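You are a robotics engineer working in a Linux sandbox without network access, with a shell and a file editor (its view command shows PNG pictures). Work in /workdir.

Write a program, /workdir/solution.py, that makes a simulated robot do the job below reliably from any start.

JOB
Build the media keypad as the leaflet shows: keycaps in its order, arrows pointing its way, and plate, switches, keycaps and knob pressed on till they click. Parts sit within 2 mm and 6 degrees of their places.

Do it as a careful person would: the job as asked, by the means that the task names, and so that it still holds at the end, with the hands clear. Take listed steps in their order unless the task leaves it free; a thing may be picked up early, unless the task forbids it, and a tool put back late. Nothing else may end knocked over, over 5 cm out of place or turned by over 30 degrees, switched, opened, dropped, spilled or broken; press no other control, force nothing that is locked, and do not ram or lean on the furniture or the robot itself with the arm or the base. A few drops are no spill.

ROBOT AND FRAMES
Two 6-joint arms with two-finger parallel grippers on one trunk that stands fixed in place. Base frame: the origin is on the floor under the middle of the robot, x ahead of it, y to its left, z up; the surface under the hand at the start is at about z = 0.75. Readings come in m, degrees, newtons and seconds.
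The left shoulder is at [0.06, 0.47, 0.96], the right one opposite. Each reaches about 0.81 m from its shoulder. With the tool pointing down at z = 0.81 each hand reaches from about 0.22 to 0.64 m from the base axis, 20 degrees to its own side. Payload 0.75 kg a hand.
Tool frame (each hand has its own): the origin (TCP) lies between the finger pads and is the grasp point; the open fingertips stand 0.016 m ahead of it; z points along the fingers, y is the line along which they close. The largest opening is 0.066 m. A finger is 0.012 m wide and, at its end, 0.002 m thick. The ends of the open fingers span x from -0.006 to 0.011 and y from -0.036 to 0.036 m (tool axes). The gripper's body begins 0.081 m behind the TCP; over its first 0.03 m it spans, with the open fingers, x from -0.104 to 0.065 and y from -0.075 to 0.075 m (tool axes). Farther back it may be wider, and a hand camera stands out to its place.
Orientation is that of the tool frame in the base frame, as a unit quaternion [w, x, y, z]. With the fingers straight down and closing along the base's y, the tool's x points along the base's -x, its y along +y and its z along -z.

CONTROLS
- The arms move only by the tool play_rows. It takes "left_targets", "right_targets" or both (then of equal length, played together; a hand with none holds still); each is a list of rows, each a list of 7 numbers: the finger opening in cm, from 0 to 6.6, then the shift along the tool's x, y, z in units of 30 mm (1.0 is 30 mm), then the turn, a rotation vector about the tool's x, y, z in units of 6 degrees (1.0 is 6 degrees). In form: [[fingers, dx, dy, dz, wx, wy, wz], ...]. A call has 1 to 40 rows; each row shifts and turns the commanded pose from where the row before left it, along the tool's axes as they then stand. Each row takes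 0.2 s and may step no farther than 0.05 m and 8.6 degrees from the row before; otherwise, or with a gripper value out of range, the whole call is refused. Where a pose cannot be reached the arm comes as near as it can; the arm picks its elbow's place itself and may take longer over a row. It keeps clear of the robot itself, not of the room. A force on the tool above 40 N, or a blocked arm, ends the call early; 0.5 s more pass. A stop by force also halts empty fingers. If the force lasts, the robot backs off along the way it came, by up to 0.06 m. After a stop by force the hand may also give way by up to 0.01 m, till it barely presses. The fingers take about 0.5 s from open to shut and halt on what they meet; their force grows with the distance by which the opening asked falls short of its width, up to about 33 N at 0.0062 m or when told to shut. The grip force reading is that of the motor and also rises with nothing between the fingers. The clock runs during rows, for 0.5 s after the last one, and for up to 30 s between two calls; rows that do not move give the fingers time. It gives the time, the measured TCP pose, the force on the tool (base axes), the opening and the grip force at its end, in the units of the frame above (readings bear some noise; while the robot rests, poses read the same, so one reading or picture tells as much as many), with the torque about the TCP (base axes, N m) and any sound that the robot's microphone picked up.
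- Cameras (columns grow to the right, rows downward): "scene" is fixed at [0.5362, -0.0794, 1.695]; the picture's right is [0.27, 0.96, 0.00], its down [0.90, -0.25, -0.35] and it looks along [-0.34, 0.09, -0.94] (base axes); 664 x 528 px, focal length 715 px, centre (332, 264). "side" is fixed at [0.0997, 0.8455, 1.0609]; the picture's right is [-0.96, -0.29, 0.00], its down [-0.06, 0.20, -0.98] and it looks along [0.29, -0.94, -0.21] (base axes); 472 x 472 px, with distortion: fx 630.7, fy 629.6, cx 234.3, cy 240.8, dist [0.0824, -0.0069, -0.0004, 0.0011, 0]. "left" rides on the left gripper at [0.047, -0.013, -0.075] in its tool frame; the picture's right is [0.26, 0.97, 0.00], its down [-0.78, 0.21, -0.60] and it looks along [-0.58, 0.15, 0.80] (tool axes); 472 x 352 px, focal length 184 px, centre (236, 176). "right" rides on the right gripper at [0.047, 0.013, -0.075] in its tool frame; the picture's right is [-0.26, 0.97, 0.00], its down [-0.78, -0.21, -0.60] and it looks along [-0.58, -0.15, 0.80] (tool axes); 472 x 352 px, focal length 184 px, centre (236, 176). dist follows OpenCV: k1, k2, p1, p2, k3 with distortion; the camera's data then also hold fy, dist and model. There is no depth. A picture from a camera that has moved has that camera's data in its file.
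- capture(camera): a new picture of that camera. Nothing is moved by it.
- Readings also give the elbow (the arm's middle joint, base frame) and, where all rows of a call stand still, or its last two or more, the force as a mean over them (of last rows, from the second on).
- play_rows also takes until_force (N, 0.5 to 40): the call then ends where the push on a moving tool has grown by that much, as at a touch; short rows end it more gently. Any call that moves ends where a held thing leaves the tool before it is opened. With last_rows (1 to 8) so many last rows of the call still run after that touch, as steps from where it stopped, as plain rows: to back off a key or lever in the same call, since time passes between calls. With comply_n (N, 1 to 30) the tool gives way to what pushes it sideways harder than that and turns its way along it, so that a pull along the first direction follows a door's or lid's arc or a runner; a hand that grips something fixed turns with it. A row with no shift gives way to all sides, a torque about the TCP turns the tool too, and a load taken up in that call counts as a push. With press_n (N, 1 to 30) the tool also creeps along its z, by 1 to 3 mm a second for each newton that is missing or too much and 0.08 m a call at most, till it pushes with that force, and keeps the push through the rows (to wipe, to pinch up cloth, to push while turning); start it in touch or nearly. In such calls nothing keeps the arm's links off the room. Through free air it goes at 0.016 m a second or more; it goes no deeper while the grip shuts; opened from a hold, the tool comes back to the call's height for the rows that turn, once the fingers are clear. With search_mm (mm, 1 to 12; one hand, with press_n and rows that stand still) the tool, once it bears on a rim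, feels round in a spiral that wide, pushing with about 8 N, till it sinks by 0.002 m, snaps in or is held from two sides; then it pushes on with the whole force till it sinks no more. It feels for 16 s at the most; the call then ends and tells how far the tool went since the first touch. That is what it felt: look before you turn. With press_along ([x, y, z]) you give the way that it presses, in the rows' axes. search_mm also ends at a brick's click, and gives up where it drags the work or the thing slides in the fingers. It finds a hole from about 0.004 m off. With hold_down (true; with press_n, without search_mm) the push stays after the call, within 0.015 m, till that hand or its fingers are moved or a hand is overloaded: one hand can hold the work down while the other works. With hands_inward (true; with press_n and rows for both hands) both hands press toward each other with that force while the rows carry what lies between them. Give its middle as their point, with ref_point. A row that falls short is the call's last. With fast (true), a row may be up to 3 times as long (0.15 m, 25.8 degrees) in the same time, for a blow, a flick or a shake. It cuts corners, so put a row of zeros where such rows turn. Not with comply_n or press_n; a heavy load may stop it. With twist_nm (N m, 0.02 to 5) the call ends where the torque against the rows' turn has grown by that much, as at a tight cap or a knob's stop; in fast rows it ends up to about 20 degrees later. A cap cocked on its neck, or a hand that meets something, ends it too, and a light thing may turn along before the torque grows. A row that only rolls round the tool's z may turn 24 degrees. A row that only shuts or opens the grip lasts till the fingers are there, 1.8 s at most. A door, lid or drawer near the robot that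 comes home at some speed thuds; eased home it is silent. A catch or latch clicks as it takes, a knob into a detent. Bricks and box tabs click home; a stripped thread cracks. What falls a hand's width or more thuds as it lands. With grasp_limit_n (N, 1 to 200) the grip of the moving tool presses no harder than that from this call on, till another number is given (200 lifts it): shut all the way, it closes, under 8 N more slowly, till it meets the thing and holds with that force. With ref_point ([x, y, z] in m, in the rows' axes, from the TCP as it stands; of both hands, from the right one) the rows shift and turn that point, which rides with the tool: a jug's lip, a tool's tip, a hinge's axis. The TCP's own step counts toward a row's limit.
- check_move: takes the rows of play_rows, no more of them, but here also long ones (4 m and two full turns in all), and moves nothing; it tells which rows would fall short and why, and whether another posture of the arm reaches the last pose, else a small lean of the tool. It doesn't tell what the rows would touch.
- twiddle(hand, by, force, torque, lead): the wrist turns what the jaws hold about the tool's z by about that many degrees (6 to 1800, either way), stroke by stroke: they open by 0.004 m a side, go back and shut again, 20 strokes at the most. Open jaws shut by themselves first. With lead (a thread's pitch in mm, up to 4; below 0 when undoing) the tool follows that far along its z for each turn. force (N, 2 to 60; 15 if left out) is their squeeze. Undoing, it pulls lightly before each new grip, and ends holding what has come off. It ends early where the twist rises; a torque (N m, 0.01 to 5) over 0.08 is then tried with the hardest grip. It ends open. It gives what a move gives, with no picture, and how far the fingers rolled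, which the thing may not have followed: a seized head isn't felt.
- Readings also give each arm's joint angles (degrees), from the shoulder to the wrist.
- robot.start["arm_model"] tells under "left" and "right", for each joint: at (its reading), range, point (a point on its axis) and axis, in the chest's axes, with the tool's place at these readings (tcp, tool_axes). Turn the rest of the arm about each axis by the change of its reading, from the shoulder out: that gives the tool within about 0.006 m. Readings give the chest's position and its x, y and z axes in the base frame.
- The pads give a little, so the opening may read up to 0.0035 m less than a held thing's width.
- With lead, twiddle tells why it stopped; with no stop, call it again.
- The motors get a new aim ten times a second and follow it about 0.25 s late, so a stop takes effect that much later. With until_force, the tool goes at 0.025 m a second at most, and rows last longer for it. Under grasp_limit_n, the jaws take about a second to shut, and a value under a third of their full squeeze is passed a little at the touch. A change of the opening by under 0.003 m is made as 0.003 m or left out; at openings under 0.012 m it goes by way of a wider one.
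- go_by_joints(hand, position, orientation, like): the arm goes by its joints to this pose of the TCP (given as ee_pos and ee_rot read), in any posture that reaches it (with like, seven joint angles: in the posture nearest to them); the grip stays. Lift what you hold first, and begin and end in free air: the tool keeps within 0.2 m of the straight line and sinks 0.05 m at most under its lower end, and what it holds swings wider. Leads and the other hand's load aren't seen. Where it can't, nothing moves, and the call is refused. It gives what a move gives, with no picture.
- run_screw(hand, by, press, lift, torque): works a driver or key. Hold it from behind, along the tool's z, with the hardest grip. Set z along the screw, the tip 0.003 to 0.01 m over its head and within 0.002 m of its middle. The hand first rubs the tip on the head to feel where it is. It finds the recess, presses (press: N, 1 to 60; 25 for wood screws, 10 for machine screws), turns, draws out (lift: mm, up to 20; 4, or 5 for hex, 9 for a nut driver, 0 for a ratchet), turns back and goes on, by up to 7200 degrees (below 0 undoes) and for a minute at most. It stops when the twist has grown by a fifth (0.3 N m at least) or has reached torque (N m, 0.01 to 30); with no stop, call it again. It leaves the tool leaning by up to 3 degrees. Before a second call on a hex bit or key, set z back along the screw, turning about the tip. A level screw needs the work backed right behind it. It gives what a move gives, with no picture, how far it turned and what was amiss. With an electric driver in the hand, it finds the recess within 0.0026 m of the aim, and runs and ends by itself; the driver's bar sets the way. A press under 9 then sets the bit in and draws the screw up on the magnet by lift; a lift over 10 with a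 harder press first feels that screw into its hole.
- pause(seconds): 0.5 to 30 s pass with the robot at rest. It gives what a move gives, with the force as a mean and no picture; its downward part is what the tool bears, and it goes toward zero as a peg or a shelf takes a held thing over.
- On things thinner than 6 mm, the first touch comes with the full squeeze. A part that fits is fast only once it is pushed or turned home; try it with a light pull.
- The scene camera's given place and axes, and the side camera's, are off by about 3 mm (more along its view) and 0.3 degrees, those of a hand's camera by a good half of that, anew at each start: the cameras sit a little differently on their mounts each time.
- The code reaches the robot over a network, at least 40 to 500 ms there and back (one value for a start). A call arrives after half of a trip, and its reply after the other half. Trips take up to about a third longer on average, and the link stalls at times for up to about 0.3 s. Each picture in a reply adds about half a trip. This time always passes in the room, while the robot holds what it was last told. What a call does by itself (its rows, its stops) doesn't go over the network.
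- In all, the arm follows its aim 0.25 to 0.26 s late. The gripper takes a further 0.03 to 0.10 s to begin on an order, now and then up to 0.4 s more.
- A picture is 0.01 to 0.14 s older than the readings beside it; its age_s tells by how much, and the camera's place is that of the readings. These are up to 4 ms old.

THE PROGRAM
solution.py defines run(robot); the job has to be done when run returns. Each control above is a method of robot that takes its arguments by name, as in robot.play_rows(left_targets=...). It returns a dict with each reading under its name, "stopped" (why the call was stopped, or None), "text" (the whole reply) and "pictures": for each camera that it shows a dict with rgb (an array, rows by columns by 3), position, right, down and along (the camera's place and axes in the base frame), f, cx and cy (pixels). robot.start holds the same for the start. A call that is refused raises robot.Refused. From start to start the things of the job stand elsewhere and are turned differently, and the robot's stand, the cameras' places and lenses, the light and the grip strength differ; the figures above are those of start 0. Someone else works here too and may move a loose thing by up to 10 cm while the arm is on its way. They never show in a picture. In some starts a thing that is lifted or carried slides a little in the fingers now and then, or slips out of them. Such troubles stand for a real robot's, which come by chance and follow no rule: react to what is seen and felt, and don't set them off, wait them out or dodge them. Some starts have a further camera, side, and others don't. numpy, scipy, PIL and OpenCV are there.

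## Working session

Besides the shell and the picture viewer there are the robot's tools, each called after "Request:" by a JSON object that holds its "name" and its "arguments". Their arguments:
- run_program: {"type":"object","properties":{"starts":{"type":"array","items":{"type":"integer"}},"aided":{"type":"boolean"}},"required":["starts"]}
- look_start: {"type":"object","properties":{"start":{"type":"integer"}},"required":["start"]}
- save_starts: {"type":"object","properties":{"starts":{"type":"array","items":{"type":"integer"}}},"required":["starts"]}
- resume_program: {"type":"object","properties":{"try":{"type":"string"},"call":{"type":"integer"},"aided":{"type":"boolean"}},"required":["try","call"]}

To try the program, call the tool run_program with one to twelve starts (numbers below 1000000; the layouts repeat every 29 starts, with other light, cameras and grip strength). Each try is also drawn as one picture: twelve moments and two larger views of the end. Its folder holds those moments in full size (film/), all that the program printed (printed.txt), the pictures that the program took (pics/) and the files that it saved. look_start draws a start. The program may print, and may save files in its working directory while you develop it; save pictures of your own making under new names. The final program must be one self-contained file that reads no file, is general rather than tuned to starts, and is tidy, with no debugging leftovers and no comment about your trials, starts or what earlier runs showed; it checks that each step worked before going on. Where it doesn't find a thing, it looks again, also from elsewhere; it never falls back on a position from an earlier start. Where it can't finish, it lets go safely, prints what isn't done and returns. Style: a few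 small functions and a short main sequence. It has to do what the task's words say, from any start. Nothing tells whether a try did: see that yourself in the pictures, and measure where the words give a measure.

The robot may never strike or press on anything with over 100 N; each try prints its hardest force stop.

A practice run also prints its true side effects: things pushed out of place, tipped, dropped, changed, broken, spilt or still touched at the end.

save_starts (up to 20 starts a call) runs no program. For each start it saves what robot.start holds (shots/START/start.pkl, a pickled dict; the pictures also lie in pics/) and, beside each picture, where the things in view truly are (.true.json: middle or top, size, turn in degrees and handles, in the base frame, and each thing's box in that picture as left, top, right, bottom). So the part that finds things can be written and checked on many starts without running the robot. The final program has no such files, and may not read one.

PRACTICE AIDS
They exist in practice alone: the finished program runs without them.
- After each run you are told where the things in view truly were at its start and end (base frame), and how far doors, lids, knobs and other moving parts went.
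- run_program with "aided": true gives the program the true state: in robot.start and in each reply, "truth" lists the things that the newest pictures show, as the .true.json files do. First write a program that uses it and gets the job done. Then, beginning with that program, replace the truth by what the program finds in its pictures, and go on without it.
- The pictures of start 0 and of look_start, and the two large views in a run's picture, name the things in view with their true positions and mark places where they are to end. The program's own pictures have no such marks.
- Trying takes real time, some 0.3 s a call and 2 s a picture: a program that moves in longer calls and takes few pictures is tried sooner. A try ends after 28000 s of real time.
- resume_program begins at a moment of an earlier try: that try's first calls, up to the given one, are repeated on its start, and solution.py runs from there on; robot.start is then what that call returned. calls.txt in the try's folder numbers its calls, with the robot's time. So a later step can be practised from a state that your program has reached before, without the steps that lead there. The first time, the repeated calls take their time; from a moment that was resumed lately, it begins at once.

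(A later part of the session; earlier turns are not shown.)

Request:
{"name": "run_program", "arguments": {"starts": [301,302,303,304,307,308,310,312,314,317,318,325], "aided": true}}

```text
start 301: the program ran to its end; ended at 1175 s after 829 calls; force stops 0; side effects: none; picture: runs/060_start301/film.png
truly, at the start (base frame, m): keypad case middle [0.395, 0.11, 0.774], turned -90.0 degrees; keypad circuit board middle [0.385, 0.305, 0.779], turned -90.0 degrees; switch plate middle [0.295, 0.305, 0.771], turned -90.0 degrees; key switch middle [0.381, 0.001, 0.768], turned 171.0 degrees; key switch middle [0.345, -0.117, 0.768], turned -145.0 degrees; key switch middle [0.376, -0.158, 0.768], turned 86.0 degrees; key switch middle [0.237, -0.083, 0.768], turned 12.0 degrees; key switch middle [0.28, -0.198, 0.758], turned 12.0 degrees; keycap middle [0.307, 0.051, 0.765], turned -9.0 degrees; keycap middle [0.443, 0.02, 0.765], turned 129.0 degrees; keycap middle [0.461, 0.087, 0.754], turned -179.0 degrees; keycap middle [0.243, 0.072, 0.765], turned -136.0 degrees; keycap middle [0.328, -0.174, 0.765], turned 126.0 degrees; knurled knob middle [0.433, -0.101, 0.769], turned -124.0 degrees; precision screwdriver middle [0.573, -0.172, 0.756], turned -6.0 degrees; project board middle [0.34, 0.11, 0.759], turned -90.0 degrees
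truly, at the end (base frame, m): keypad case middle [0.394, 0.11, 0.774], turned -90.0 degrees; keypad circuit board middle [0.394, 0.11, 0.79], turned 90.0 degrees; switch plate middle [0.394, 0.11, 0.784], turned 90.0 degrees; key switch middle [0.394, 0.075, 0.789], turned -180.0 degrees; key switch middle [0.394, 0.094, 0.789], turned -180.0 degrees; key switch middle [0.394, 0.113, 0.789], turned -90.0 degrees; key switch middle [0.394, 0.132, 0.789], turned 89.0 degrees; key switch middle [0.395, 0.056, 0.789], turned 90.0 degrees; keycap middle [0.395, 0.056, 0.797], turned 90.0 degrees; keycap middle [0.394, 0.075, 0.797], turned 90.0 degrees; keycap middle [0.394, 0.094, 0.797], turned 90.0 degrees; keycap middle [0.394, 0.113, 0.797], turned -90.0 degrees; keycap middle [0.394, 0.132, 0.797], turned 0.0 degrees; knurled knob middle [0.394, 0.162, 0.796], turned -5.0 degrees; steel parts dish middle [0.367, 0.508, 0.771], turned 3.0 degrees; ruler middle [0.248, 0.588, 0.751], turned -91.0 degrees
end #829

start 302: the program ran to its end; ended at 4608 s after 2411 calls; force stops 1, the hardest at 41 N; side effects: kp cap blue on the floor; picture: runs/060_start302/film.png
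truly, at the start (base frame, m): keypad case middle [0.445, 0.11, 0.774], turned -90.0 degrees; keypad circuit board middle [0.435, 0.305, 0.779], turned -90.0 degrees; switch plate middle [0.345, 0.305, 0.771], turned -90.0 degrees; key switch middle [0.372, -0.022, 0.768], turned -100.0 degrees; key switch middle [0.371, -0.141, 0.768], turned 45.0 degrees; key switch middle [0.446, -0.178, 0.768], turned 33.0 degrees; key switch middle [0.488, -0.099, 0.768], turned -137.0 degrees; key switch middle [0.379, 0.039, 0.768], turned -69.0 degrees; keycap middle [0.397, 0.074, 0.765], turned -73.0 degrees; keycap middle [0.511, 0.037, 0.754], turned 91.0 degrees; keycap middle [0.316, -0.164, 0.765], turned -2.0 degrees; keycap middle [0.461, 0.001, 0.765], turned -90.0 degrees; keycap middle [0.31, 0.083, 0.765], turned -105.0 degrees; knurled knob middle [0.265, -0.082, 0.76], turned 73.0 degrees; project board middle [0.39, 0.11, 0.759], turned -90.0 degrees; precision screwdriver middle [0.623, -0.171, 0.756], turned -6.0 degrees
truly, at the end (base frame, m): keypad case middle [0.371, 0.141, 0.763], turned -57.0 degrees; keypad circuit board middle [0.371, 0.142, 0.779], turned 123.0 degrees; switch plate middle [0.371, 0.141, 0.773], turned 123.0 degrees; key switch middle [0.369, 0.144, 0.778], turned 123.0 degrees; key switch middle [0.359, 0.16, 0.778], turned -147.0 degrees; key switch middle [0.4, 0.096, 0.778], turned 33.0 degrees; key switch middle [0.38, 0.128, 0.778], turned 123.0 degrees; key switch middle [0.39, 0.112, 0.778], turned 33.0 degrees; keycap middle [0.462, 0.011, 0.005], turned -41.0 degrees; keycap middle [0.522, 0.026, 0.754], turned 90.0 degrees; keycap middle [0.254, -0.501, 0.765], turned -6.0 degrees; keycap middle [0.41, -0.347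, 0.765], turned -94.0 degrees; keycap middle [0.27, -0.269, 0.765], turned -99.0 degrees; knurled knob middle [0.157, -0.066, 0.054], turned 53.0 degrees; ruler middle [0.301, 0.602, 0.751], turned -93.0 degrees; steel parts dish middle [0.423, 0.497, 0.771], turned -3.0 degrees
#546 the blue keycap did not click
#919 a blue keycap is missing
#1348 the keypad is not in the left hand as it should be
#1350 the left arm was stopped: stopped in row 3 (left hand): the held thing left the tool; the commanded pose is now the measured one
#1674 the keypad is no longer where it was
#1915 the keypad is no longer where it was
#2152 the keypad is no longer where it was
#2403 the keypad is no longer where it was
Stopped, as the keypad is no longer where it was. Not done: the blue keycap, the green keycap, the yellow keycap, the white keycap, the red keycap, the knob
end #2411

start 303: the program ran to its end; ended at 1063 s after 743 calls; force stops 0; side effects: none; picture: runs/060_start303/film.png
truly, at the start (base frame, m): keypad case middle [0.391, 0.101, 0.774], turned -7.0 degrees; keypad circuit board middle [0.435, 0.255, 0.779], turned -90.0 degrees; switch plate middle [0.345, 0.255, 0.771], turned -90.0 degrees; key switch middle [0.411, -0.063, 0.768], turned -60.0 degrees; key switch middle [0.313, -0.076, 0.769], turned -88.0 degrees; key switch middle [0.44, -0.194, 0.768], turned 46.0 degrees; key switch middle [0.362, -0.022, 0.768], turned -172.0 degrees; key switch middle [0.304, -0.152, 0.768], turned 115.0 degrees; keycap middle [0.414, -0.24, 0.762], turned -156.0 degrees; keycap middle [0.295, -0.02, 0.765], turned 36.0 degrees; keycap middle [0.387, -0.172, 0.765], turned 69.0 degrees; keycap middle [0.3, -0.109, 0.765], turned 105.0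 degrees; keycap middle [0.292, -0.205, 0.765], turned -72.0 degrees; knurled knob middle [0.347, -0.213, 0.769], turned 106.0 degrees; project board middle [0.39, 0.06, 0.759], turned -90.0 degrees; leaflet middle [0.618, 0.06, 0.883], turned -90.0 degrees
truly, at the end (base frame, m): keypad case middle [0.39, 0.103, 0.774], turned -5.0 degrees; keypad circuit board middle [0.39, 0.103, 0.79], turned 175.0 degrees; switch plate middle [0.39, 0.103, 0.784], turned 175.0 degrees; key switch middle [0.444, 0.099, 0.789], turned 85.0 degrees; key switch middle [0.387, 0.104, 0.789], turned 175.0 degrees; key switch middle [0.368, 0.105, 0.789], turned 175.0 degrees; key switch middle [0.425, 0.101, 0.789], turned 85.0 degrees; key switch middle [0.406, 0.102, 0.789], turned -3.0 degrees; keycap middle [0.444, 0.099, 0.797], turned 175.0 degrees; keycap middle [0.425, 0.101, 0.797], turned 176.0 degrees; keycap middle [0.406, 0.102, 0.797], turned 175.0 degrees; keycap middle [0.387, 0.104, 0.797], turned -95.0 degrees; keycap middle [0.368, 0.105, 0.797], turned -5.0 degrees; knurled knob middle [0.338, 0.108, 0.796], turned -74.0 degrees; ruler middle [0.308, 0.564, 0.751], turned -93.0 degrees; steel parts dish middle [0.43, 0.46, 0.771], turned 0.0 degrees
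end #743

start 304: the program ran to its end; ended at 1195 s after 782 calls; force stops 0; side effects: none; picture: runs/060_start304/film.png
truly, at the start (base frame, m): keypad case middle [0.267, 0.228, 0.774], turned 89.0 degrees; keypad circuit board middle [0.385, 0.405, 0.779], turned -90.0 degrees; switch plate middle [0.295, 0.405, 0.771], turned -90.0 degrees; key switch middle [0.315, -0.035, 0.768], turned 6.0 degrees; key switch middle [0.422, 0.007, 0.768], turned -104.0 degrees; key switch middle [0.459, 0.072, 0.757], turned -99.0 degrees; key switch middle [0.343, -0.083, 0.768], turned -35.0 degrees; key switch middle [0.22, 0.01, 0.758], turned 115.0 degrees; keycap middle [0.286, -0.114, 0.754], turned -90.0 degrees; keycap middle [0.313, 0.02, 0.765], turned 168.0 degrees; keycap middle [0.244, -0.046, 0.765], turned -13.0 degrees; keycap middle [0.438, -0.063, 0.765], turned 152.0 degrees; keycap middle [0.379, -0.077, 0.765], turned 63.0 degrees; knurled knob middle [0.365, -0.009, 0.769], turned 141.0 degrees; project board middle [0.34, 0.21, 0.759], turned -90.0 degrees; precision screwdriver middle [0.573, -0.072, 0.756], turned -6.0 degrees
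truly, at the end (base frame, m): keypad case middle [0.264, 0.232, 0.774], turned 90.0 degrees; keypad circuit board middle [0.264, 0.232, 0.79], turned -91.0 degrees; switch plate middle [0.264, 0.232, 0.784], turned -90.0 degrees; key switch middle [0.264, 0.229, 0.789], turned 0.0 degrees; key switch middle [0.264, 0.248, 0.789], turned 0.0 degrees; key switch middle [0.264, 0.286, 0.789], turned 0.0 degrees; key switch middle [0.264, 0.21, 0.789], turned 90.0 degrees; keycap middle [0.264, 0.286, 0.797], turned -90.0 degrees; keycap middle [0.264, 0.267, 0.797], turned -90.0 degrees; keycap middle [0.264, 0.248, 0.797], turned -91.0 degrees; keycap middle [0.264, 0.229, 0.797], turned -90.0 degrees; keycap middle [0.264, 0.21, 0.797], turned 90.0 degrees; knurled knob middle [0.264, 0.18, 0.796], turned -20.0 degrees; steel parts dish middle [0.38, 0.61, 0.771], turned 0.0 degrees; ruler middle [0.251, 0.696, 0.751], turned -90.0 degrees; project board middle [0.34, 0.21, 0.759], turned -90.0 degrees
end #782

start 307: the program ran to its end; ended at 1382 s after 837 calls; force stops 0; side effects: none; picture: runs/060_start307/film.png
truly, at the start (base frame, m): keypad case middle [0.376, 0.121, 0.774], turned 5.0 degrees; keypad circuit board middle [0.423, 0.26, 0.779], turned -89.0 degrees; switch plate middle [0.333, 0.258, 0.771], turned -89.0 degrees; key switch middle [0.3, -0.131, 0.768], turned -90.0 degrees; key switch middle [0.473, 0.032, 0.768], turned 35.0 degrees; key switch middle [0.313, 0.035, 0.768], turned -15.0 degrees; key switch middle [0.374, -0.013, 0.768], turned 18.0 degrees; key switch middle [0.319, -0.215, 0.768], turned 14.0 degrees; keycap middle [0.386, -0.224, 0.765], turned 72.0 degrees; keycap middle [0.505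, -0.196, 0.754], turned -169.0 degrees; keycap middle [0.441, -0.255, 0.754], turned -160.0 degrees; keycap middle [0.428, 0.025, 0.765], turned 16.0 degrees; keycap middle [0.473, -0.225, 0.765], turned -16.0 degrees; knurled knob middle [0.506, -0.11, 0.76], turned -88.0 degrees; project board middle [0.382, 0.064, 0.759], turned -89.0 degrees; leaflet middle [0.618, 0.06, 0.883], turned -90.0 degrees
truly, at the end (base frame, m): keypad case middle [0.374, 0.126, 0.774], turned 6.0 degrees; keypad circuit board middle [0.373, 0.126, 0.79], turned -174.0 degrees; switch plate middle [0.374, 0.126, 0.784], turned -174.0 degrees; key switch middle [0.371, 0.126, 0.789], turned -174.0 degrees; key switch middle [0.409, 0.13, 0.789], turned -174.0 degrees; key switch middle [0.428, 0.132, 0.789], turned -84.0 degrees; key switch middle [0.39, 0.128, 0.789], turned -174.0 degrees; key switch middle [0.352, 0.124, 0.789], turned -84.0 degrees; keycap middle [0.428, 0.132, 0.797], turned -174.0 degrees; keycap middle [0.409, 0.13, 0.797], turned -174.0 degrees; keycap middle [0.39, 0.128, 0.797], turned -174.0 degrees; keycap middle [0.371, 0.126, 0.797], turned -84.0 degrees; keycap middle [0.352, 0.124, 0.797], turned -83.0 degrees; knurled knob middle [0.322, 0.121, 0.796], turned -91.0 degrees; ruler middle [0.29, 0.562, 0.751], turned -91.0 degrees; steel parts dish middle [0.44, 0.454, 0.771], turned 2.0 degrees
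#291 the switch is not in the left hand as it should be
end #837

start 308: the program ran to its end; ended at 1232 s after 878 calls; force stops 0; side effects: none; picture: runs/060_start308/film.png
truly, at the start (base frame, m): keypad case middle [0.279, 0.146, 0.774], turned 45.0 degrees; keypad circuit board middle [0.385, 0.355, 0.779], turned -90.0 degrees; switch plate middle [0.295, 0.355, 0.771], turned -90.0 degrees; key switch middle [0.292, -0.113, 0.768], turned -111.0 degrees; key switch middle [0.46, -0.004, 0.757], turned 104.0 degrees; key switch middle [0.385, 0.026, 0.768], turned -178.0 degrees; key switch middle [0.355, -0.059, 0.768], turned -132.0 degrees; key switch middle [0.456, -0.138, 0.757], turned 136.0 degrees; keycap middle [0.413, -0.071, 0.765], turned -136.0 degrees; keycap middle [0.437, 0.132, 0.765], turned -124.0 degrees; keycap middle [0.436, 0.08, 0.765], turned -7.0 degrees; keycap middle [0.396, -0.162, 0.754], turned -34.0 degrees; keycap middle [0.313, -0.055, 0.765], turned 1.0 degrees; knurled knob middle [0.25, -0.101, 0.769], turned -112.0 degrees; project board middle [0.34, 0.16, 0.759], turned -90.0 degrees; leaflet middle [0.568, 0.16, 0.883], turned -90.0 degrees
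truly, at the end (base frame, m): keypad case middle [0.276, 0.151, 0.774], turned 45.0 degrees; keypad circuit board middle [0.277, 0.151, 0.79], turned -135.0 degrees; switch plate middle [0.276, 0.151, 0.784], turned -135.0 degrees; key switch middle [0.287, 0.162, 0.789], turned -134.0 degrees; key switch middle [0.261, 0.135, 0.789], turned 136.0 degrees; key switch middle [0.274, 0.148, 0.789], turned 136.0 degrees; key switch middle [0.301, 0.175, 0.789], turned -45.0 degrees; key switch middle [0.314, 0.189, 0.789], turned -134.0 degrees; keycap middle [0.314, 0.189, 0.797], turned -135.0 degrees; keycap middle [0.301, 0.175, 0.797], turned -135.0 degrees; keycap middle [0.287, 0.162, 0.797], turned -134.0 degrees; keycap middle [0.274, 0.148, 0.797], turned -43.0 degrees; keycap middle [0.261, 0.135, 0.797], turned -44.0 degrees; knurled knob middle [0.24, 0.114, 0.796], turned 114.0 degrees; steel parts dish middle [0.376, 0.556, 0.771], turned -3.0 degrees; ruler middle [0.241, 0.628, 0.751], turned -89.0 degrees
#173 the left arm was stopped: stopped in row 2 (left hand): the held thing left the tool; the commanded pose is now the measured one
#681 the white keycap is not in the right hand as it should be
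end #878

start 310: the program ran to its end; ended at 1234 s after 694 calls; force stops 0; side effects: none; picture: runs/060_start310/film.png
truly, at the start (base frame, m): keypad case middle [0.435, 0.246, 0.774], turned 173.0 degrees; keypad circuit board middle [0.485, 0.405, 0.779], turned -90.0 degrees; switch plate middle [0.395, 0.405, 0.771], turned -90.0 degrees; key switch middle [0.343, 0.05, 0.768], turned 146.0 degrees; key switch middle [0.317, 0.241, 0.757], turned -144.0 degrees; key switch middle [0.556, -0.113, 0.758], turned -9.0 degrees; key switch middle [0.443, 0.184, 0.768], turned 135.0 degrees; key switch middle [0.542, 0.018, 0.768], turned 161.0 degrees; keycap middle [0.327, 0.015, 0.761], turned -112.0 degrees; keycap middle [0.345, 0.146, 0.765], turned 174.0 degrees; keycap middle [0.414, -0.081, 0.765], turned -25.0 degrees; keycap middle [0.312, -0.043, 0.754], turned 69.0 degrees; keycap middle [0.33, 0.106, 0.762], turned 47.0 degrees; knurled knob middle [0.484, -0.071, 0.769], turned -107.0 degrees; project board middle [0.44, 0.21, 0.759], turned -90.0 degrees; precision screwdriver middle [0.673, -0.071, 0.756], turned -6.0 degrees
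truly, at the end (base frame, m): keypad case middle [0.43, 0.247, 0.774], turned 172.0 degrees; keypad circuit board middle [0.43, 0.247, 0.79], turned -7.0 degrees; switch plate middle [0.43, 0.247, 0.784], turned -8.0 degrees; key switch middle [0.452, 0.244, 0.789], turned 83.0 degrees; key switch middle [0.396, 0.252, 0.789], turned 82.0 degrees; key switch middle [0.377, 0.255, 0.789], turned 82.0 degrees; key switch middle [0.434, 0.247, 0.789], turned -98.0 degrees; key switch middle [0.415, 0.25, 0.789], turned -97.0 degrees; keycap middle [0.377, 0.255, 0.797], turned -6.0 degrees; keycap middle [0.396, 0.252, 0.797], turned -7.0 degrees; keycap middle [0.415, 0.25, 0.797], turned -8.0 degrees; keycap middle [0.434, 0.247, 0.797], turned 83.0 degrees; keycap middle [0.452, 0.244, 0.797], turned -7.0 degrees; knurled knob middle [0.482, 0.241, 0.796], turned 103.0 degrees; steel parts dish middle [0.476, 0.605, 0.771], turned -1.0 degrees; ruler middle [0.363, 0.752, 0.751], turned -89.0 degrees
end #694

start 312: the program ran to its end; ended at 1300 s after 900 calls; force stops 0; side effects: none; picture: runs/060_start312/film.png
truly, at the start (base frame, m): keypad case middle [0.445, 0.11, 0.774], turned -90.0 degrees; keypad circuit board middle [0.435, 0.305, 0.779], turned -90.0 degrees; switch plate middle [0.345, 0.305, 0.771], turned -90.0 degrees; key switch middle [0.259, 0.087, 0.757], turned -46.0 degrees; key switch middle [0.368, 0.065, 0.768], turned -63.0 degrees; key switch middle [0.414, -0.157, 0.768], turned 120.0 degrees; key switch middle [0.327, 0.063, 0.768], turned -162.0 degrees; key switch middle [0.295, -0.056, 0.768], turned -67.0 degrees; keycap middle [0.479, -0.091, 0.765], turned 96.0 degrees; keycap middle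 [0.287, -0.208, 0.754], turned 172.0 degrees; keycap middle [0.464, 0.005, 0.765], turned -152.0 degrees; keycap middle [0.429, -0.105, 0.765], turned -107.0 degrees; keycap middle [0.381, -0.191, 0.762], turned 50.0 degrees; knurled knob middle [0.302, 0.0, 0.769], turned 137.0 degrees; project board middle [0.39, 0.11, 0.759], turned -90.0 degrees; leaflet middle [0.618, 0.11, 0.883], turned -90.0 degrees
truly, at the end (base frame, m): keypad case middle [0.406, 0.136, 0.774], turned 15.0 degrees; keypad circuit board middle [0.406, 0.136, 0.79], turned -165.0 degrees; switch plate middle [0.406, 0.136, 0.784], turned -165.0 degrees; key switch middle [0.458, 0.15, 0.789], turned 16.0 degrees; key switch middle [0.403, 0.135, 0.789], turned 15.0 degrees; key switch middle [0.384, 0.13, 0.789], turned 106.0 degrees; key switch middle [0.439, 0.145, 0.789], turned -75.0 degrees; key switch middle [0.421, 0.14, 0.789], turned 106.0 degrees; keycap middle [0.458, 0.15, 0.797], turned -164.0 degrees; keycap middle [0.439, 0.145, 0.797], turned -165.0 degrees; keycap middle [0.421, 0.14, 0.797], turned -165.0 degrees; keycap middle [0.403, 0.135, 0.797], turned 106.0 degrees; keycap middle [0.384, 0.13, 0.797], turned 105.0 degrees; knurled knob middle [0.356, 0.122, 0.796], turned 145.0 degrees; ruler middle [0.291, 0.581, 0.751], turned -90.0 degrees; steel parts dish middle [0.43, 0.51, 0.771], turned 0.0 degrees
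end #900

start 314: the program ran to its end; ended at 1831 s after 1051 calls; force stops 1, the hardest at 40 N; side effects: none; picture: runs/060_start314/film.png
truly, at the start (base frame, m): keypad case middle [0.438, 0.12, 0.774], turned 12.0 degrees; keypad circuit board middle [0.491, 0.255, 0.779], turned -92.0 degrees; switch plate middle [0.401, 0.258, 0.771], turned -92.0 degrees; key switch middle [0.321, 0.103, 0.758], turned 161.0 degrees; key switch middle [0.421, 0.022, 0.768], turned -138.0 degrees; key switch middle [0.452, -0.153, 0.768], turned 88.0 degrees; key switch middle [0.408, -0.026, 0.768], turned -38.0 degrees; key switch middle [0.349, -0.06, 0.768], turned 107.0 degrees; keycap middle [0.381, 0.038, 0.765], turned -180.0 degrees; keycap middle [0.373, -0.218, 0.765], turned 102.0 degrees; keycap middle [0.405, -0.263, 0.754], turned 55.0 degrees; keycap middle [0.487, -0.134, 0.765], turned 112.0 degrees; keycap middle [0.344, -0.122, 0.765], turned -132.0 degrees; knurled knob middle [0.315, -0.198, 0.76], turned 85.0 degrees; project board middle [0.439, 0.062, 0.759], turned -92.0 degrees; leaflet middle [0.668, 0.06, 0.883], turned -90.0 degrees
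truly, at the end (base frame, m): keypad case middle [0.437, 0.124, 0.774], turned 11.0 degrees; keypad circuit board middle [0.436, 0.124, 0.79], turned 11.0 degrees; switch plate middle [0.437, 0.124, 0.784], turned 11.0 degrees; key switch middle [0.421, 0.121, 0.789], turned 101.0 degrees; key switch middle [0.402, 0.117, 0.789], turned 11.0 degrees; key switch middle [0.384, 0.113, 0.789], turned 101.0 degrees; key switch middle [0.44, 0.124, 0.789], turned 11.0 degrees; key switch middle [0.458, 0.128, 0.789], turned 102.0 degrees; keycap middle [0.384, 0.113, 0.797], turned 11.0 degrees; keycap middle [0.402, 0.117, 0.797], turned 11.0 degrees; keycap middle [0.421, 0.121, 0.797], turned 11.0 degrees; keycap middle [0.44, 0.124, 0.797], turned 101.0 degrees; keycap middle [0.458, 0.128, 0.797], turned -79.0 degrees; knurled knob middle [0.487, 0.134, 0.796], turned 125.0 degrees; ruler middle [0.347, 0.538, 0.751], turned -89.0 degrees; steel parts dish middle [0.48, 0.46, 0.771], turned 0.0 degrees
#808 the left arm was stopped: stopped in row 1 (left hand): the force on the tool passed its limit at 40 N (the readings are from after the stop); the commanded pose is now the measured one
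end #1051

start 317: the program ran to its end; ended at 1032 s after 651 calls; force stops 0; side effects: none; picture: runs/060_start317/film.png
truly, at the start (base frame, m): keypad case middle [0.334, 0.139, 0.774], turned -24.0 degrees; keypad circuit board middle [0.376, 0.314, 0.779], turned -91.0 degrees; switch plate middle [0.286, 0.315, 0.771], turned -91.0 degrees; key switch middle [0.242, -0.086, 0.768], turned 143.0 degrees; key switch middle [0.334, -0.118, 0.768], turned 89.0 degrees; key switch middle [0.429, -0.133, 0.768], turned 72.0 degrees; key switch middle [0.396, -0.054, 0.768], turned 82.0 degrees; key switch middle [0.397, -0.211, 0.757], turned -166.0 degrees; keycap middle [0.246, -0.194, 0.754], turned 122.0 degrees; keycap middle [0.298, -0.141, 0.765], turned 39.0 degrees; keycap middle [0.354, 0.055, 0.765], turned 150.0 degrees; keycap middle [0.312, -0.001, 0.765], turned 66.0 degrees; keycap middle [0.237, -0.004, 0.765], turned -11.0 degrees; knurled knob middle [0.411, 0.032, 0.769], turned 47.0 degrees; project board middle [0.329, 0.12, 0.759], turned -91.0 degrees; precision screwdriver middle [0.573, -0.172, 0.756], turned -6.0 degrees
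truly, at the end (base frame, m): keypad case middle [0.331, 0.142, 0.774], turned -25.0 degrees; keypad circuit board middle [0.33, 0.143, 0.79], turned -25.0 degrees; switch plate middle [0.331, 0.142, 0.784], turned -24.0 degrees; key switch middle [0.351, 0.133, 0.789], turned -24.0 degrees; key switch middle [0.333, 0.141, 0.789], turned -25.0 degrees; key switch middle [0.299, 0.157, 0.789], turned -114.0 degrees; key switch middle [0.316, 0.149, 0.789], turned -114.0 degrees; key switch middle [0.281, 0.164, 0.789], turned -115.0 degrees; keycap middle [0.281, 0.164, 0.797], turned -24.0 degrees; keycap middle [0.299, 0.157, 0.797], turned -24.0 degrees; keycap middle [0.316, 0.149, 0.797], turned -25.0 degrees; keycap middle [0.333, 0.141, 0.797], turned 65.0 degrees; keycap middle [0.351, 0.133, 0.797], turned 156.0 degrees; knurled knob middle [0.378, 0.121, 0.796], turned -65.0 degrees; steel parts dish middle [0.377, 0.508, 0.771], turned -2.0 degrees; ruler middle [0.264, 0.645, 0.751], turned -90.0 degrees
end #651

start 318: the program ran to its end; ended at 1145 s after 679 calls; force stops 0; side effects: none; picture: runs/060_start318/film.png
truly, at the start (base frame, m): keypad case middle [0.445, 0.21, 0.774], turned -90.0 degrees; keypad circuit board middle [0.435, 0.405, 0.779], turned -90.0 degrees; switch plate middle [0.345, 0.405, 0.771], turned -90.0 degrees; key switch middle [0.3, 0.111, 0.768], turned 109.0 degrees; key switch middle [0.266, -0.018, 0.757], turned 148.0 degrees; key switch middle [0.455, 0.001, 0.768], turned -61.0 degrees; key switch middle [0.392, 0.159, 0.768], turned -14.0 degrees; key switch middle [0.292, 0.035, 0.768], turned 9.0 degrees; keycap middle [0.483, -0.055, 0.765], turned -93.0 degrees; keycap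 middle [0.51, 0.016, 0.754], turned -13.0 degrees; keycap middle [0.37, 0.118, 0.765], turned 114.0 degrees; keycap middle [0.494, 0.079, 0.765], turned -133.0 degrees; keycap middle [0.339, 0.156, 0.765], turned 82.0 degrees; knurled knob middle [0.396, -0.068, 0.769], turned -27.0 degrees; leaflet middle [0.618, 0.21, 0.883], turned -90.0 degrees; steel parts dish middle [0.43, 0.61, 0.771], turned 0.0 degrees
truly, at the end (base frame, m): keypad case middle [0.442, 0.213, 0.774], turned -91.0 degrees; keypad circuit board middle [0.442, 0.213, 0.79], turned 89.0 degrees; switch plate middle [0.442, 0.213, 0.784], turned 89.0 degrees; key switch middle [0.442, 0.216, 0.789], turned 180.0 degrees; key switch middle [0.441, 0.159, 0.789], turned -91.0 degrees; key switch middle [0.441, 0.178, 0.789], turned 179.0 degrees; key switch middle [0.442, 0.197, 0.789], turned 89.0 degrees; key switch middle [0.442, 0.235, 0.789], turned -91.0 degrees; keycap middle [0.441, 0.159, 0.797], turned 90.0 degrees; keycap middle [0.441, 0.178, 0.797], turned 88.0 degrees; keycap middle [0.442, 0.197, 0.797], turned 89.0 degrees; keycap middle [0.442, 0.216, 0.797], turned -91.0 degrees; keycap middle [0.442, 0.235, 0.797], turned 89.0 degrees; knurled knob middle [0.442, 0.265, 0.796], turned -67.0 degrees; ruler middle [0.3, 0.69, 0.751], turned -87.0 degrees; steel parts dish middle [0.421, 0.623, 0.771], turned 7.0 degrees
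end #679

start 325: the program ran to its end; ended at 1152 s after 807 calls; force stops 0; side effects: none; picture: runs/060_start325/film.png
truly, at the start (base frame, m): keypad case middle [0.361, 0.129, 0.774], turned 174.0 degrees; keypad circuit board middle [0.385, 0.255, 0.779], turned -90.0 degrees; switch plate middle [0.295, 0.255, 0.771], turned -90.0 degrees; key switch middle [0.238, -0.094, 0.768], turned -22.0 degrees; key switch middle [0.213, -0.158, 0.757], turned -7.0 degrees; key switch middle [0.239, 0.018, 0.768], turned -154.0 degrees; key switch middle [0.437, -0.187, 0.768], turned -46.0 degrees; key switch middle [0.262, -0.198, 0.768], turned -73.0 degrees; keycap middle [0.387, -0.221, 0.765], turned 140.0 degrees; keycap middle [0.442, -0.065, 0.765], turned 162.0 degrees; keycap middle [0.311, -0.091, 0.765], turned 66.0 degrees; keycap middle [0.303, 0.027, 0.765], turned 156.0 degrees; keycap middle [0.344, 0.029, 0.765], turned -78.0 degrees; knurled knob middle [0.407, -0.044, 0.769], turned 93.0 degrees; project board middle [0.34, 0.06, 0.759], turned -90.0 degrees; leaflet middle [0.568, 0.06, 0.883], turned -90.0 degrees
truly, at the end (base frame, m): keypad case middle [0.359, 0.131, 0.774], turned 175.0 degrees; keypad circuit board middle [0.358, 0.131, 0.79], turned 174.0 degrees; switch plate middle [0.359, 0.131, 0.784], turned 175.0 degrees; key switch middle [0.374, 0.129, 0.789], turned -6.0 degrees; key switch middle [0.412, 0.126, 0.789], turned 84.0 degrees; key switch middle [0.336, 0.133, 0.789], turned -5.0 degrees; key switch middle [0.393, 0.128, 0.789], turned 174.0 degrees; key switch middle [0.355, 0.131, 0.789], turned 174.0 degrees; keycap middle [0.412, 0.126, 0.797], turned 175.0 degrees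; keycap middle [0.393, 0.128, 0.797], turned 175.0 degrees; keycap middle [0.374, 0.129, 0.797], turned 174.0 degrees; keycap middle [0.355, 0.131, 0.797], turned -5.0 degrees; keycap middle [0.336, 0.133, 0.797], turned 85.0 degrees; knurled knob middle [0.306, 0.136, 0.796], turned 61.0 degrees; steel parts dish middle [0.372, 0.449, 0.771], turned 1.0 degrees; ruler middle [0.242, 0.589, 0.751], turned -91.0 degrees
#353 the left arm was stopped: stopped in row 2 (left hand): the held thing left the tool; the commanded pose is now the measured one
end #807
```

```bash
cd /workdir && awk '/fit_small.*blue/{f=1} f{print; n++} n>95{exit}' runs/060_start302/out.txt | cut -c1-140
```

```text
 > fit_small #484 t859  blue keycap -54.100
  > inspect #484 t859  Thing(None [395.  76. 767.])
   pic52 blue k 1.35 T0 | blue k 1.34 T0 | blue k 1.18 T0 | blue k 1.17 T0 | blue k 1.17 T0
  < Thing(blue keycap [394.  77. 766.] T0) True
  > choose_grasp #490 t868  Thing(blue keycap [394.  77. 766.] T0) 0
  < choose_grasp left [3.5 0.0 18.0 0.0 180.0 0.0] 0.355
  > pick_up #490 t868  left Thing(blue keycap [394.  77. 766.] T0)
   reach_for pic53 q0.69 [0.0 -0.0 -0.0 -0.1 -0.0 -0.4]
   settle 6 [-0.9 -0.2 -1.0 -0.1 -0.1 -0.1]
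   slide [0.5 -0.5 -0.3 0.0 0.0 0.1] F [-2.4  1.3  5. ]
   width 0.0169
   measure_held pic54 q0.60 [0.3 -0.2 -0.4 0.4 1.4 0.5]
  > insert #504 t894 
   measure_held pic55 q0.59 [0.1 -0.1 -0.3 -0.5 0.6 0.4]
   line_up pic55 q0.65 [-0.5 0.5 0.4 0.0 0.0 0.1]
   > lower #508 t900 left 4.500
    settle 7 [-0.5 -0.0 0.6 -0.1 0.0 0.1]
    slide [0.7 1.5 -2.4 -0.4 0.5 -0.1] F [-4.5  3.   2.7]
    slide [1.0 0.7 -2.0 -0.4 0.2 0.0] F [ 1.9 -1.9  6.5]
   < lower [ 1.2 -0.4  0.9]
   push 14 [0.0 -0.1 0.1 -0.1 0.1 0.0] F [ 6.1 -4.7 11.1]
   push 20 [0.0 -0.1 0.2 -0.1 0.1 0.0] F [ 4.2 -4.6 17.5]
   push 26 [0.1 -0.2 0.4 -0.0 0.2 0.1] F [ 1.8 -2.6 21.8]
   push 32 [0.1 -0.2 1.8 0.1 0.4 0.3] F [ 1.5 -1.1 26.2]
   push 0 [-0.1 -0.2 1.7 0.1 0.1 0.1] F [-1.4  0.1 -1.4]
   !! 523 ['heard: thud, thud'] None [-2.1, 0.7, -0.8]
   > press_on #524 t930 left 8
    settle 9 [-0.3 0.9 -0.4 -0.1 0.1 -0.0]
    slide [-0.9 -0.3 0.3 -0.1 0.1 0.0] F [-0.3 -0.8  3.3]
    push 14 [-1.2 -2.0 6.6 0.5 -0.3 0.0] F [ 6.4 -6.4 10. ]
    push 20 [-1.2 -2.3 6.6 0.4 -0.4 -0.1] F [-1.5  1.1 11.1]
    push 26 [-1.1 -2.2 6.7 0.4 -0.4 -0.1] F [-3.6  3.1 17.2]
    push 32 [-1.1 -2.2 6.7 0.4 -0.4 -0.1] F [-0.9  1.5 22. ]
    push 38 [-1.1 -2.3 6.8 0.3 -0.7 -0.2] F [ 9.9 -8.  27.8]
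    push 44 [-1.1 -2.6 6.8 0.3 -0.7 -0.2] F [-1.1  1.3 32.4]
    push 50 [-1.2 -2.4 6.8 0.3 -0.7 -0.2] F [ 0.7  0.  37.6]
    !! 544 [] stopped in row 3 (left hand): the force on the tool passed its limit at 41 N (the readings are from after the stop); the comma
    push 0 [1.6 0.2 -2.9 -0.1 0.1 -0.1] F [ 1.1  0.2 -5.4]
   < press_on 7.173
   TROUBLE the blue keycap did not click
 > recover #546 t967 
  > free_hands #546 t967 
  > survey #548 t970 
  < survey 
 > fit_small #555 t982  blue keycap -54.100
  > inspect #555 t982  Thing(None [459.   3. 767.])
   pic58 white  0.90 T1 | white  0.82 T0 | white  0.82 T0 | white  0.79 T1 | switch 0.72 T0
  < Thing(white keycap [459.   6. 766.] T1) True
  > inspect #562 t997  Thing(None [308.  85. 767.])
   pic60 red ke 1.25 T0 | red ke 1.09 T1 | red ke 1.06 T3 | red ke 1.06 T3 | red ke 1.04 T3
  < Thing(red keycap [307.  86. 766.] T0) True
  > inspect #568 t1007  Thing(None [265. -79. 756.])
   pic62 knob 0.87 T89 | knob 0.87 T89 | knob 0.69 T89 | knob 0.56 T0 | knob 0.52 T0
  < Thing(knob [263. -79. 761.] T89) True
  > inspect #578 t1027  Thing(None [509.  39. 756.])
   pic64 green  0.83 T179 | green  0.83 T179 | green  0.71 T177 | green  0.65 T171 | green  0.62 T161
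  < Thing(green keycap [508.  41. 755.] T179) True
  > inspect #588 t1049  Thing(None [ 314. -161.  767.])
   pic66 yellow 1.12 T0 | yellow 1.12 T0 | yellow 0.94 T1 | yellow 0.94 T1 | yellow 0.94 T1
  < Thing(yellow keycap [ 314. -162.  766.] T0) True
  > survey #598 t1068 
  < survey 
  > inspect #602 t1076  Thing(None [459.   3. 767.])
   pic69 white  1.10 T0 | white  1.10 T0 | white  0.90 T1 | white  0.87 T1 | switch 0.73 T0
  < Thing(white keycap [459.   5. 766.] T0) True
  > inspect #609 t1091  Thing(None [308.  85. 767.])
   pic71 red ke 1.22 T0 | red ke 1.22 T0 | red ke 1.03 T5 | red ke 1.03 T5 | red ke 1.03 T4
  < Thing(red keycap [307.  86. 766.] T0) True
  > inspect #615 t1101  Thing(None [265. -79. 756.])
   pic73 knob 0.88 T89 | knob 0.88 T89 | knob 0.68 T89 | knob 0.54 T0 | knob 0.53 T0
  < Thing(knob [263. -80. 761.] T89) True
  > inspect #625 t1120  Thing(None [509.  39. 756.])
   pic75 green  0.87 T179 | green  0.87 T179 | green  0.80 T0 | green  0.78 T0 | green  0.71 T171
   pic76 green  0.89 T179 | green  0.82 T179 | green  0.75 T0 | green  0.69 T172 | green  0.63 T171
  < Thing(green keycap [509.  42. 755.] T179) True
  > inspect #638 t1148  Thing(None [ 314. -161.  767.])
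   pic78 yellow 1.11 T0 | yellow 1.11 T0 | yellow 0.93 T1 | yellow 0.92 T1 | yellow 0.92 T1
  < Thing(yellow keycap [ 314. -161.  766.] T0) True
  > inspect #667 t1195  Thing(None [329.   3. 767.])
   pic85 white  0.37 T179 | white  0.36 T179 | white  0.30 T0 | white  0.30 T0 | white  0.21 T100
   pic85 white  0.35 T179 | white  0.34 T179 | white  0.30 T0 | white  0.29 T0 | white  0.28 T100
   pic86 white  0.30 T179 | white  0.30 T179 | white  0.29 T0 | white  0.26 T0 | white  0.17 T100
   pic86 white  0.33 T179 | white  0.32 T179 | white  0.28 T0 | white  0.27 T0 | white  0.18 T177
   pic87 white  0.32 T179 | white  0.30 T179 | white  0.28 T0 | white  0.22 T0 | white  0.22 T100
   pic87 white  0.33 T179 | white  0.33 T179 | white  0.28 T0 | white  0.28 T0 | white  0.19 T100
  < Thing(white keycap [332.   4. 772.] T179) True
  > inspect #679 t1220  Thing(None [330. -34. 767.])
   pic89 white  0.32 T0 | white  0.32 T0 | white  0.32 T179 | white  0.32 T179 | white  0.26 T100
   pic89 white  0.38 T179 | white  0.34 T179 | white  0.34 T0 | white  0.34 T0 | white  0.28 T100
   pic90 white  0.32 T179 | white  0.31 T179 | white  0.28 T0 | white  0.28 T99 | white  0.28 T99
   pic90 white  0.36 T179 | white  0.36 T179 | white  0.30 T0 | white  0.30 T0 | white  0.27 T100
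   pic91 white  0.33 T179 | white  0.31 T179 | white  0.27 T99 | white  0.27 T0 | white  0.27 T99
   pic91 white  0.38 T179 | white  0.38 T179 | white  0.34 T0 | white  0.31 T0 | white  0.27 T100
  < Thing(white keycap [333. -33. 772.] T179) True
  > inspect #707 t1277  Thing(None [ 339. -111.  767.])
   pic97 white  0.37 T179 | white  0.37 T179 | white  0.27 T0 | white  0.24 T0 | white  0.24 T99
```

View /workdir/runs/060_start302/film.png

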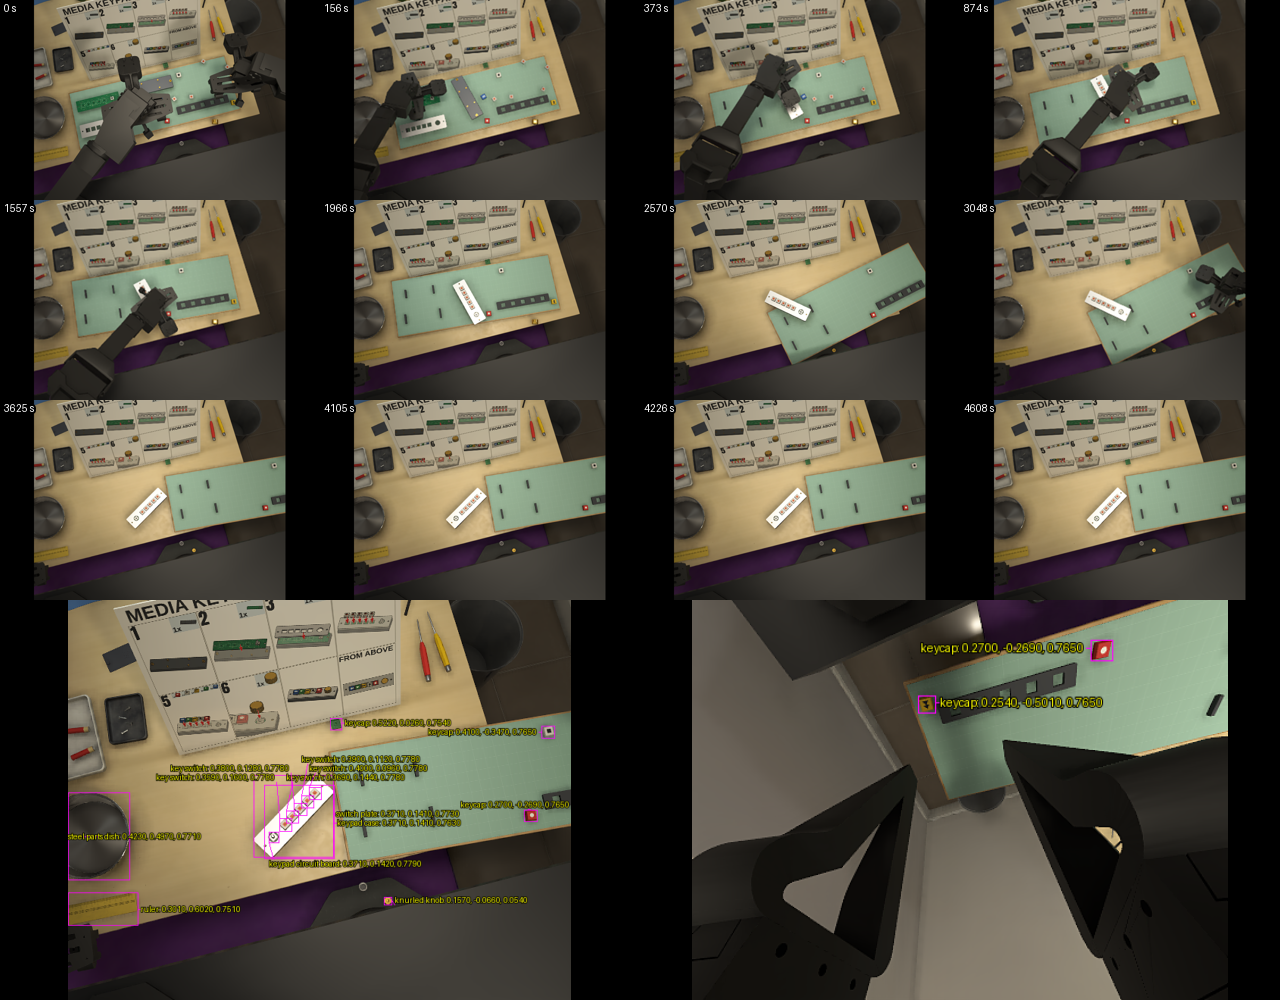

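```bash
cd /workdir && awk '/put_right/{c++} c>=2{print; n++} n>75{exit}' runs/060_start302/out.txt | grep -v 'inspect\|Thing\| | \|survey' | cut -c1-140 | head -10; echo ...; grep -n 'put_right\|TROUBLE\|take_big\|find_big' runs/060_start302/out.txt | cut -c1-120 | head -40
```

```text
  < put_right False
  TROUBLE a blue keycap is missing
 > recover #919 t1690 
  > free_hands #919 t1690 
 > fit_small #928 t1705  blue keycap -54.100
...
6:  > take_big #50 t81  case
13:  < take_big [405.7 136.6 761.0 -0.0 -0.0 -164.9]
22:   > take_big #77 t135  circuit board case
32:   < take_big [405.8 137.6 780.5 0.2 -0.2 -165.0]
49:   > take_big #108 t181  plate circuit board
59:   < take_big [405.4 137.6 782.1 0.3 -0.1 -164.9]
317:   TROUBLE the blue keycap did not click
388:  > put_right #738 t1347  blue keycap
390:    > take_big #738 t1347  keypad
397:    < take_big [405.9 136.6 761.0 -0.0 -0.0 -164.8]
489:  < put_right False
490:  TROUBLE a blue keycap is missing
637:  > put_right #1325 t2467  blue keycap
639:    > take_big #1325 t2467  keypad
646:    < take_big [405.7 136.6 761.0 -0.0 -0.0 -104.9]
649:     TROUBLE the keypad is not in the left hand as it should be
653:   TROUBLE the left arm was stopped: stopped in row 3 (left hand): the held thing left the tool; the commanded pose 
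656:  > find_big #1352 t2534  keypad
756:  > put_right #1626 t3062  blue keycap
758:    > take_big #1626 t3062  keypad
765:    < take_big [373.7 136.6 761.0 0.0 0.0 120.1]
778:    TROUBLE the keypad is no longer where it was
781:  > find_big #1676 t3168  keypad
844:  > put_right #1862 t3519  blue keycap
846:    > take_big #1862 t3519  keypad
853:    < take_big [372.6 142.2 761.0 0.0 0.0 120.8]
866:    TROUBLE the keypad is no longer where it was
869:  > find_big #1917 t3636  keypad
932:  > put_right #2107 t3994  blue keycap
934:    > take_big #2107 t3994  keypad
941:    < take_big [368.9 144.3 761.0 0.0 0.0 121.8]
954:    TROUBLE the keypad is no longer where it was
957:  > find_big #2154 t4093  keypad
1021:  > put_right #2355 t4491  blue keycap
1023:    > take_big #2355 t4491  keypad
1030:    < take_big [368.6 146.0 761.0 0.0 0.0 121.9]
1043:    TROUBLE the keypad is no longer where it was
```

```bash
cd /workdir && cat > solution.py <<'E'
import numpy as np
def show(r):
    for t in r['truth']:
        c = np.array(t['centre'])
        if abs(c[0]-.445) < .02 and abs(c[1]-.056) < .015 or 'plate' in t['name']: print(t['name'], t['centre'], t['yaw'], t.get('tilt'))
def run(robot):
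    r = robot.capture(camera='left'); show(r)
    import cv2; cv2.imwrite('l.png', r['pictures']['left']['rgb'][..., ::-1])
    print(r['left_ee_pos'] if 'left_ee_pos' in r else robot.start['left_ee_pos'], robot.start['left_width'])
E
sed -n 514,524p runs/060_start302/calls.txt
```

```text
514 913.0 s play_rows
515 914.9 s play_rows
516 916.5 s play_rows
517 918.5 s play_rows
518 920.1 s play_rows
519 921.6 s play_rows
520 923.2 s play_rows
521 924.8 s play_rows
522 926.6 s play_rows
523 928.1 s play_rows
524 929.5 s play_rows
```

Request:
{"name": "resume_program", "arguments": {"try": "060_start302", "call": 517, "aided": true}}

```text
start 302: the program ran to its end; ended at 919 s after 1 calls; force stops 0; side effects: kp cap blue is still touched; picture: runs/061_start302/film.png
truly, at the start (base frame, m): keypad case middle [0.445, 0.11, 0.774], turned -90.0 degrees; keypad circuit board middle [0.435, 0.305, 0.779], turned -90.0 degrees; switch plate middle [0.345, 0.305, 0.771], turned -90.0 degrees; key switch middle [0.372, -0.022, 0.768], turned -100.0 degrees; key switch middle [0.371, -0.141, 0.768], turned 45.0 degrees; key switch middle [0.446, -0.178, 0.768], turned 33.0 degrees; key switch middle [0.488, -0.099, 0.768], turned -137.0 degrees; key switch middle [0.379, 0.039, 0.768], turned -69.0 degrees; keycap middle [0.397, 0.074, 0.765], turned -73.0 degrees; keycap middle [0.511, 0.037, 0.754], turned 91.0 degrees; keycap middle [0.316, -0.164, 0.765], turned -2.0 degrees; keycap middle [0.461, 0.001, 0.765], turned -90.0 degrees; keycap middle [0.31, 0.083, 0.765], turned -105.0 degrees; knurled knob middle [0.265, -0.082, 0.76], turned 73.0 degrees; project board middle [0.39, 0.11, 0.759], turned -90.0 degrees; precision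 screwdriver middle [0.623, -0.171, 0.756], turned -6.0 degrees
truly, at the end (base frame, m): keypad case middle [0.408, 0.133, 0.774], turned 15.0 degrees; keypad circuit board middle [0.408, 0.133, 0.79], turned -165.0 degrees; switch plate middle [0.408, 0.133, 0.784], turned -165.0 degrees; key switch middle [0.405, 0.132, 0.789], turned -165.0 degrees; key switch middle [0.387, 0.127, 0.79], turned -75.0 degrees; key switch middle [0.46, 0.147, 0.789], turned 105.0 degrees; key switch middle [0.423, 0.137, 0.789], turned -165.0 degrees; key switch middle [0.442, 0.142, 0.789], turned 105.0 degrees; keycap middle [0.463, 0.146, 0.8], turned -166.0 degrees; keycap middle [0.511, 0.037, 0.754], turned 91.0 degrees; keycap middle [0.316, -0.164, 0.765], turned -2.0 degrees; keycap middle [0.461, 0.001, 0.765], turned -90.0 degrees; keycap middle [0.31, 0.083, 0.765], turned -105.0 degrees; knurled knob middle [0.265, -0.082, 0.76], turned 73.0 degrees; project board middle [0.39, 0.11, 0.759], turned -90.0 degrees; leaflet middle [0.618, 0.11, 0.883], turned -90.0 degrees
switch plate [0.408, 0.133, 0.784] -165.0 0
[0.4594, 0.1454, 0.8121] 0.0169
```

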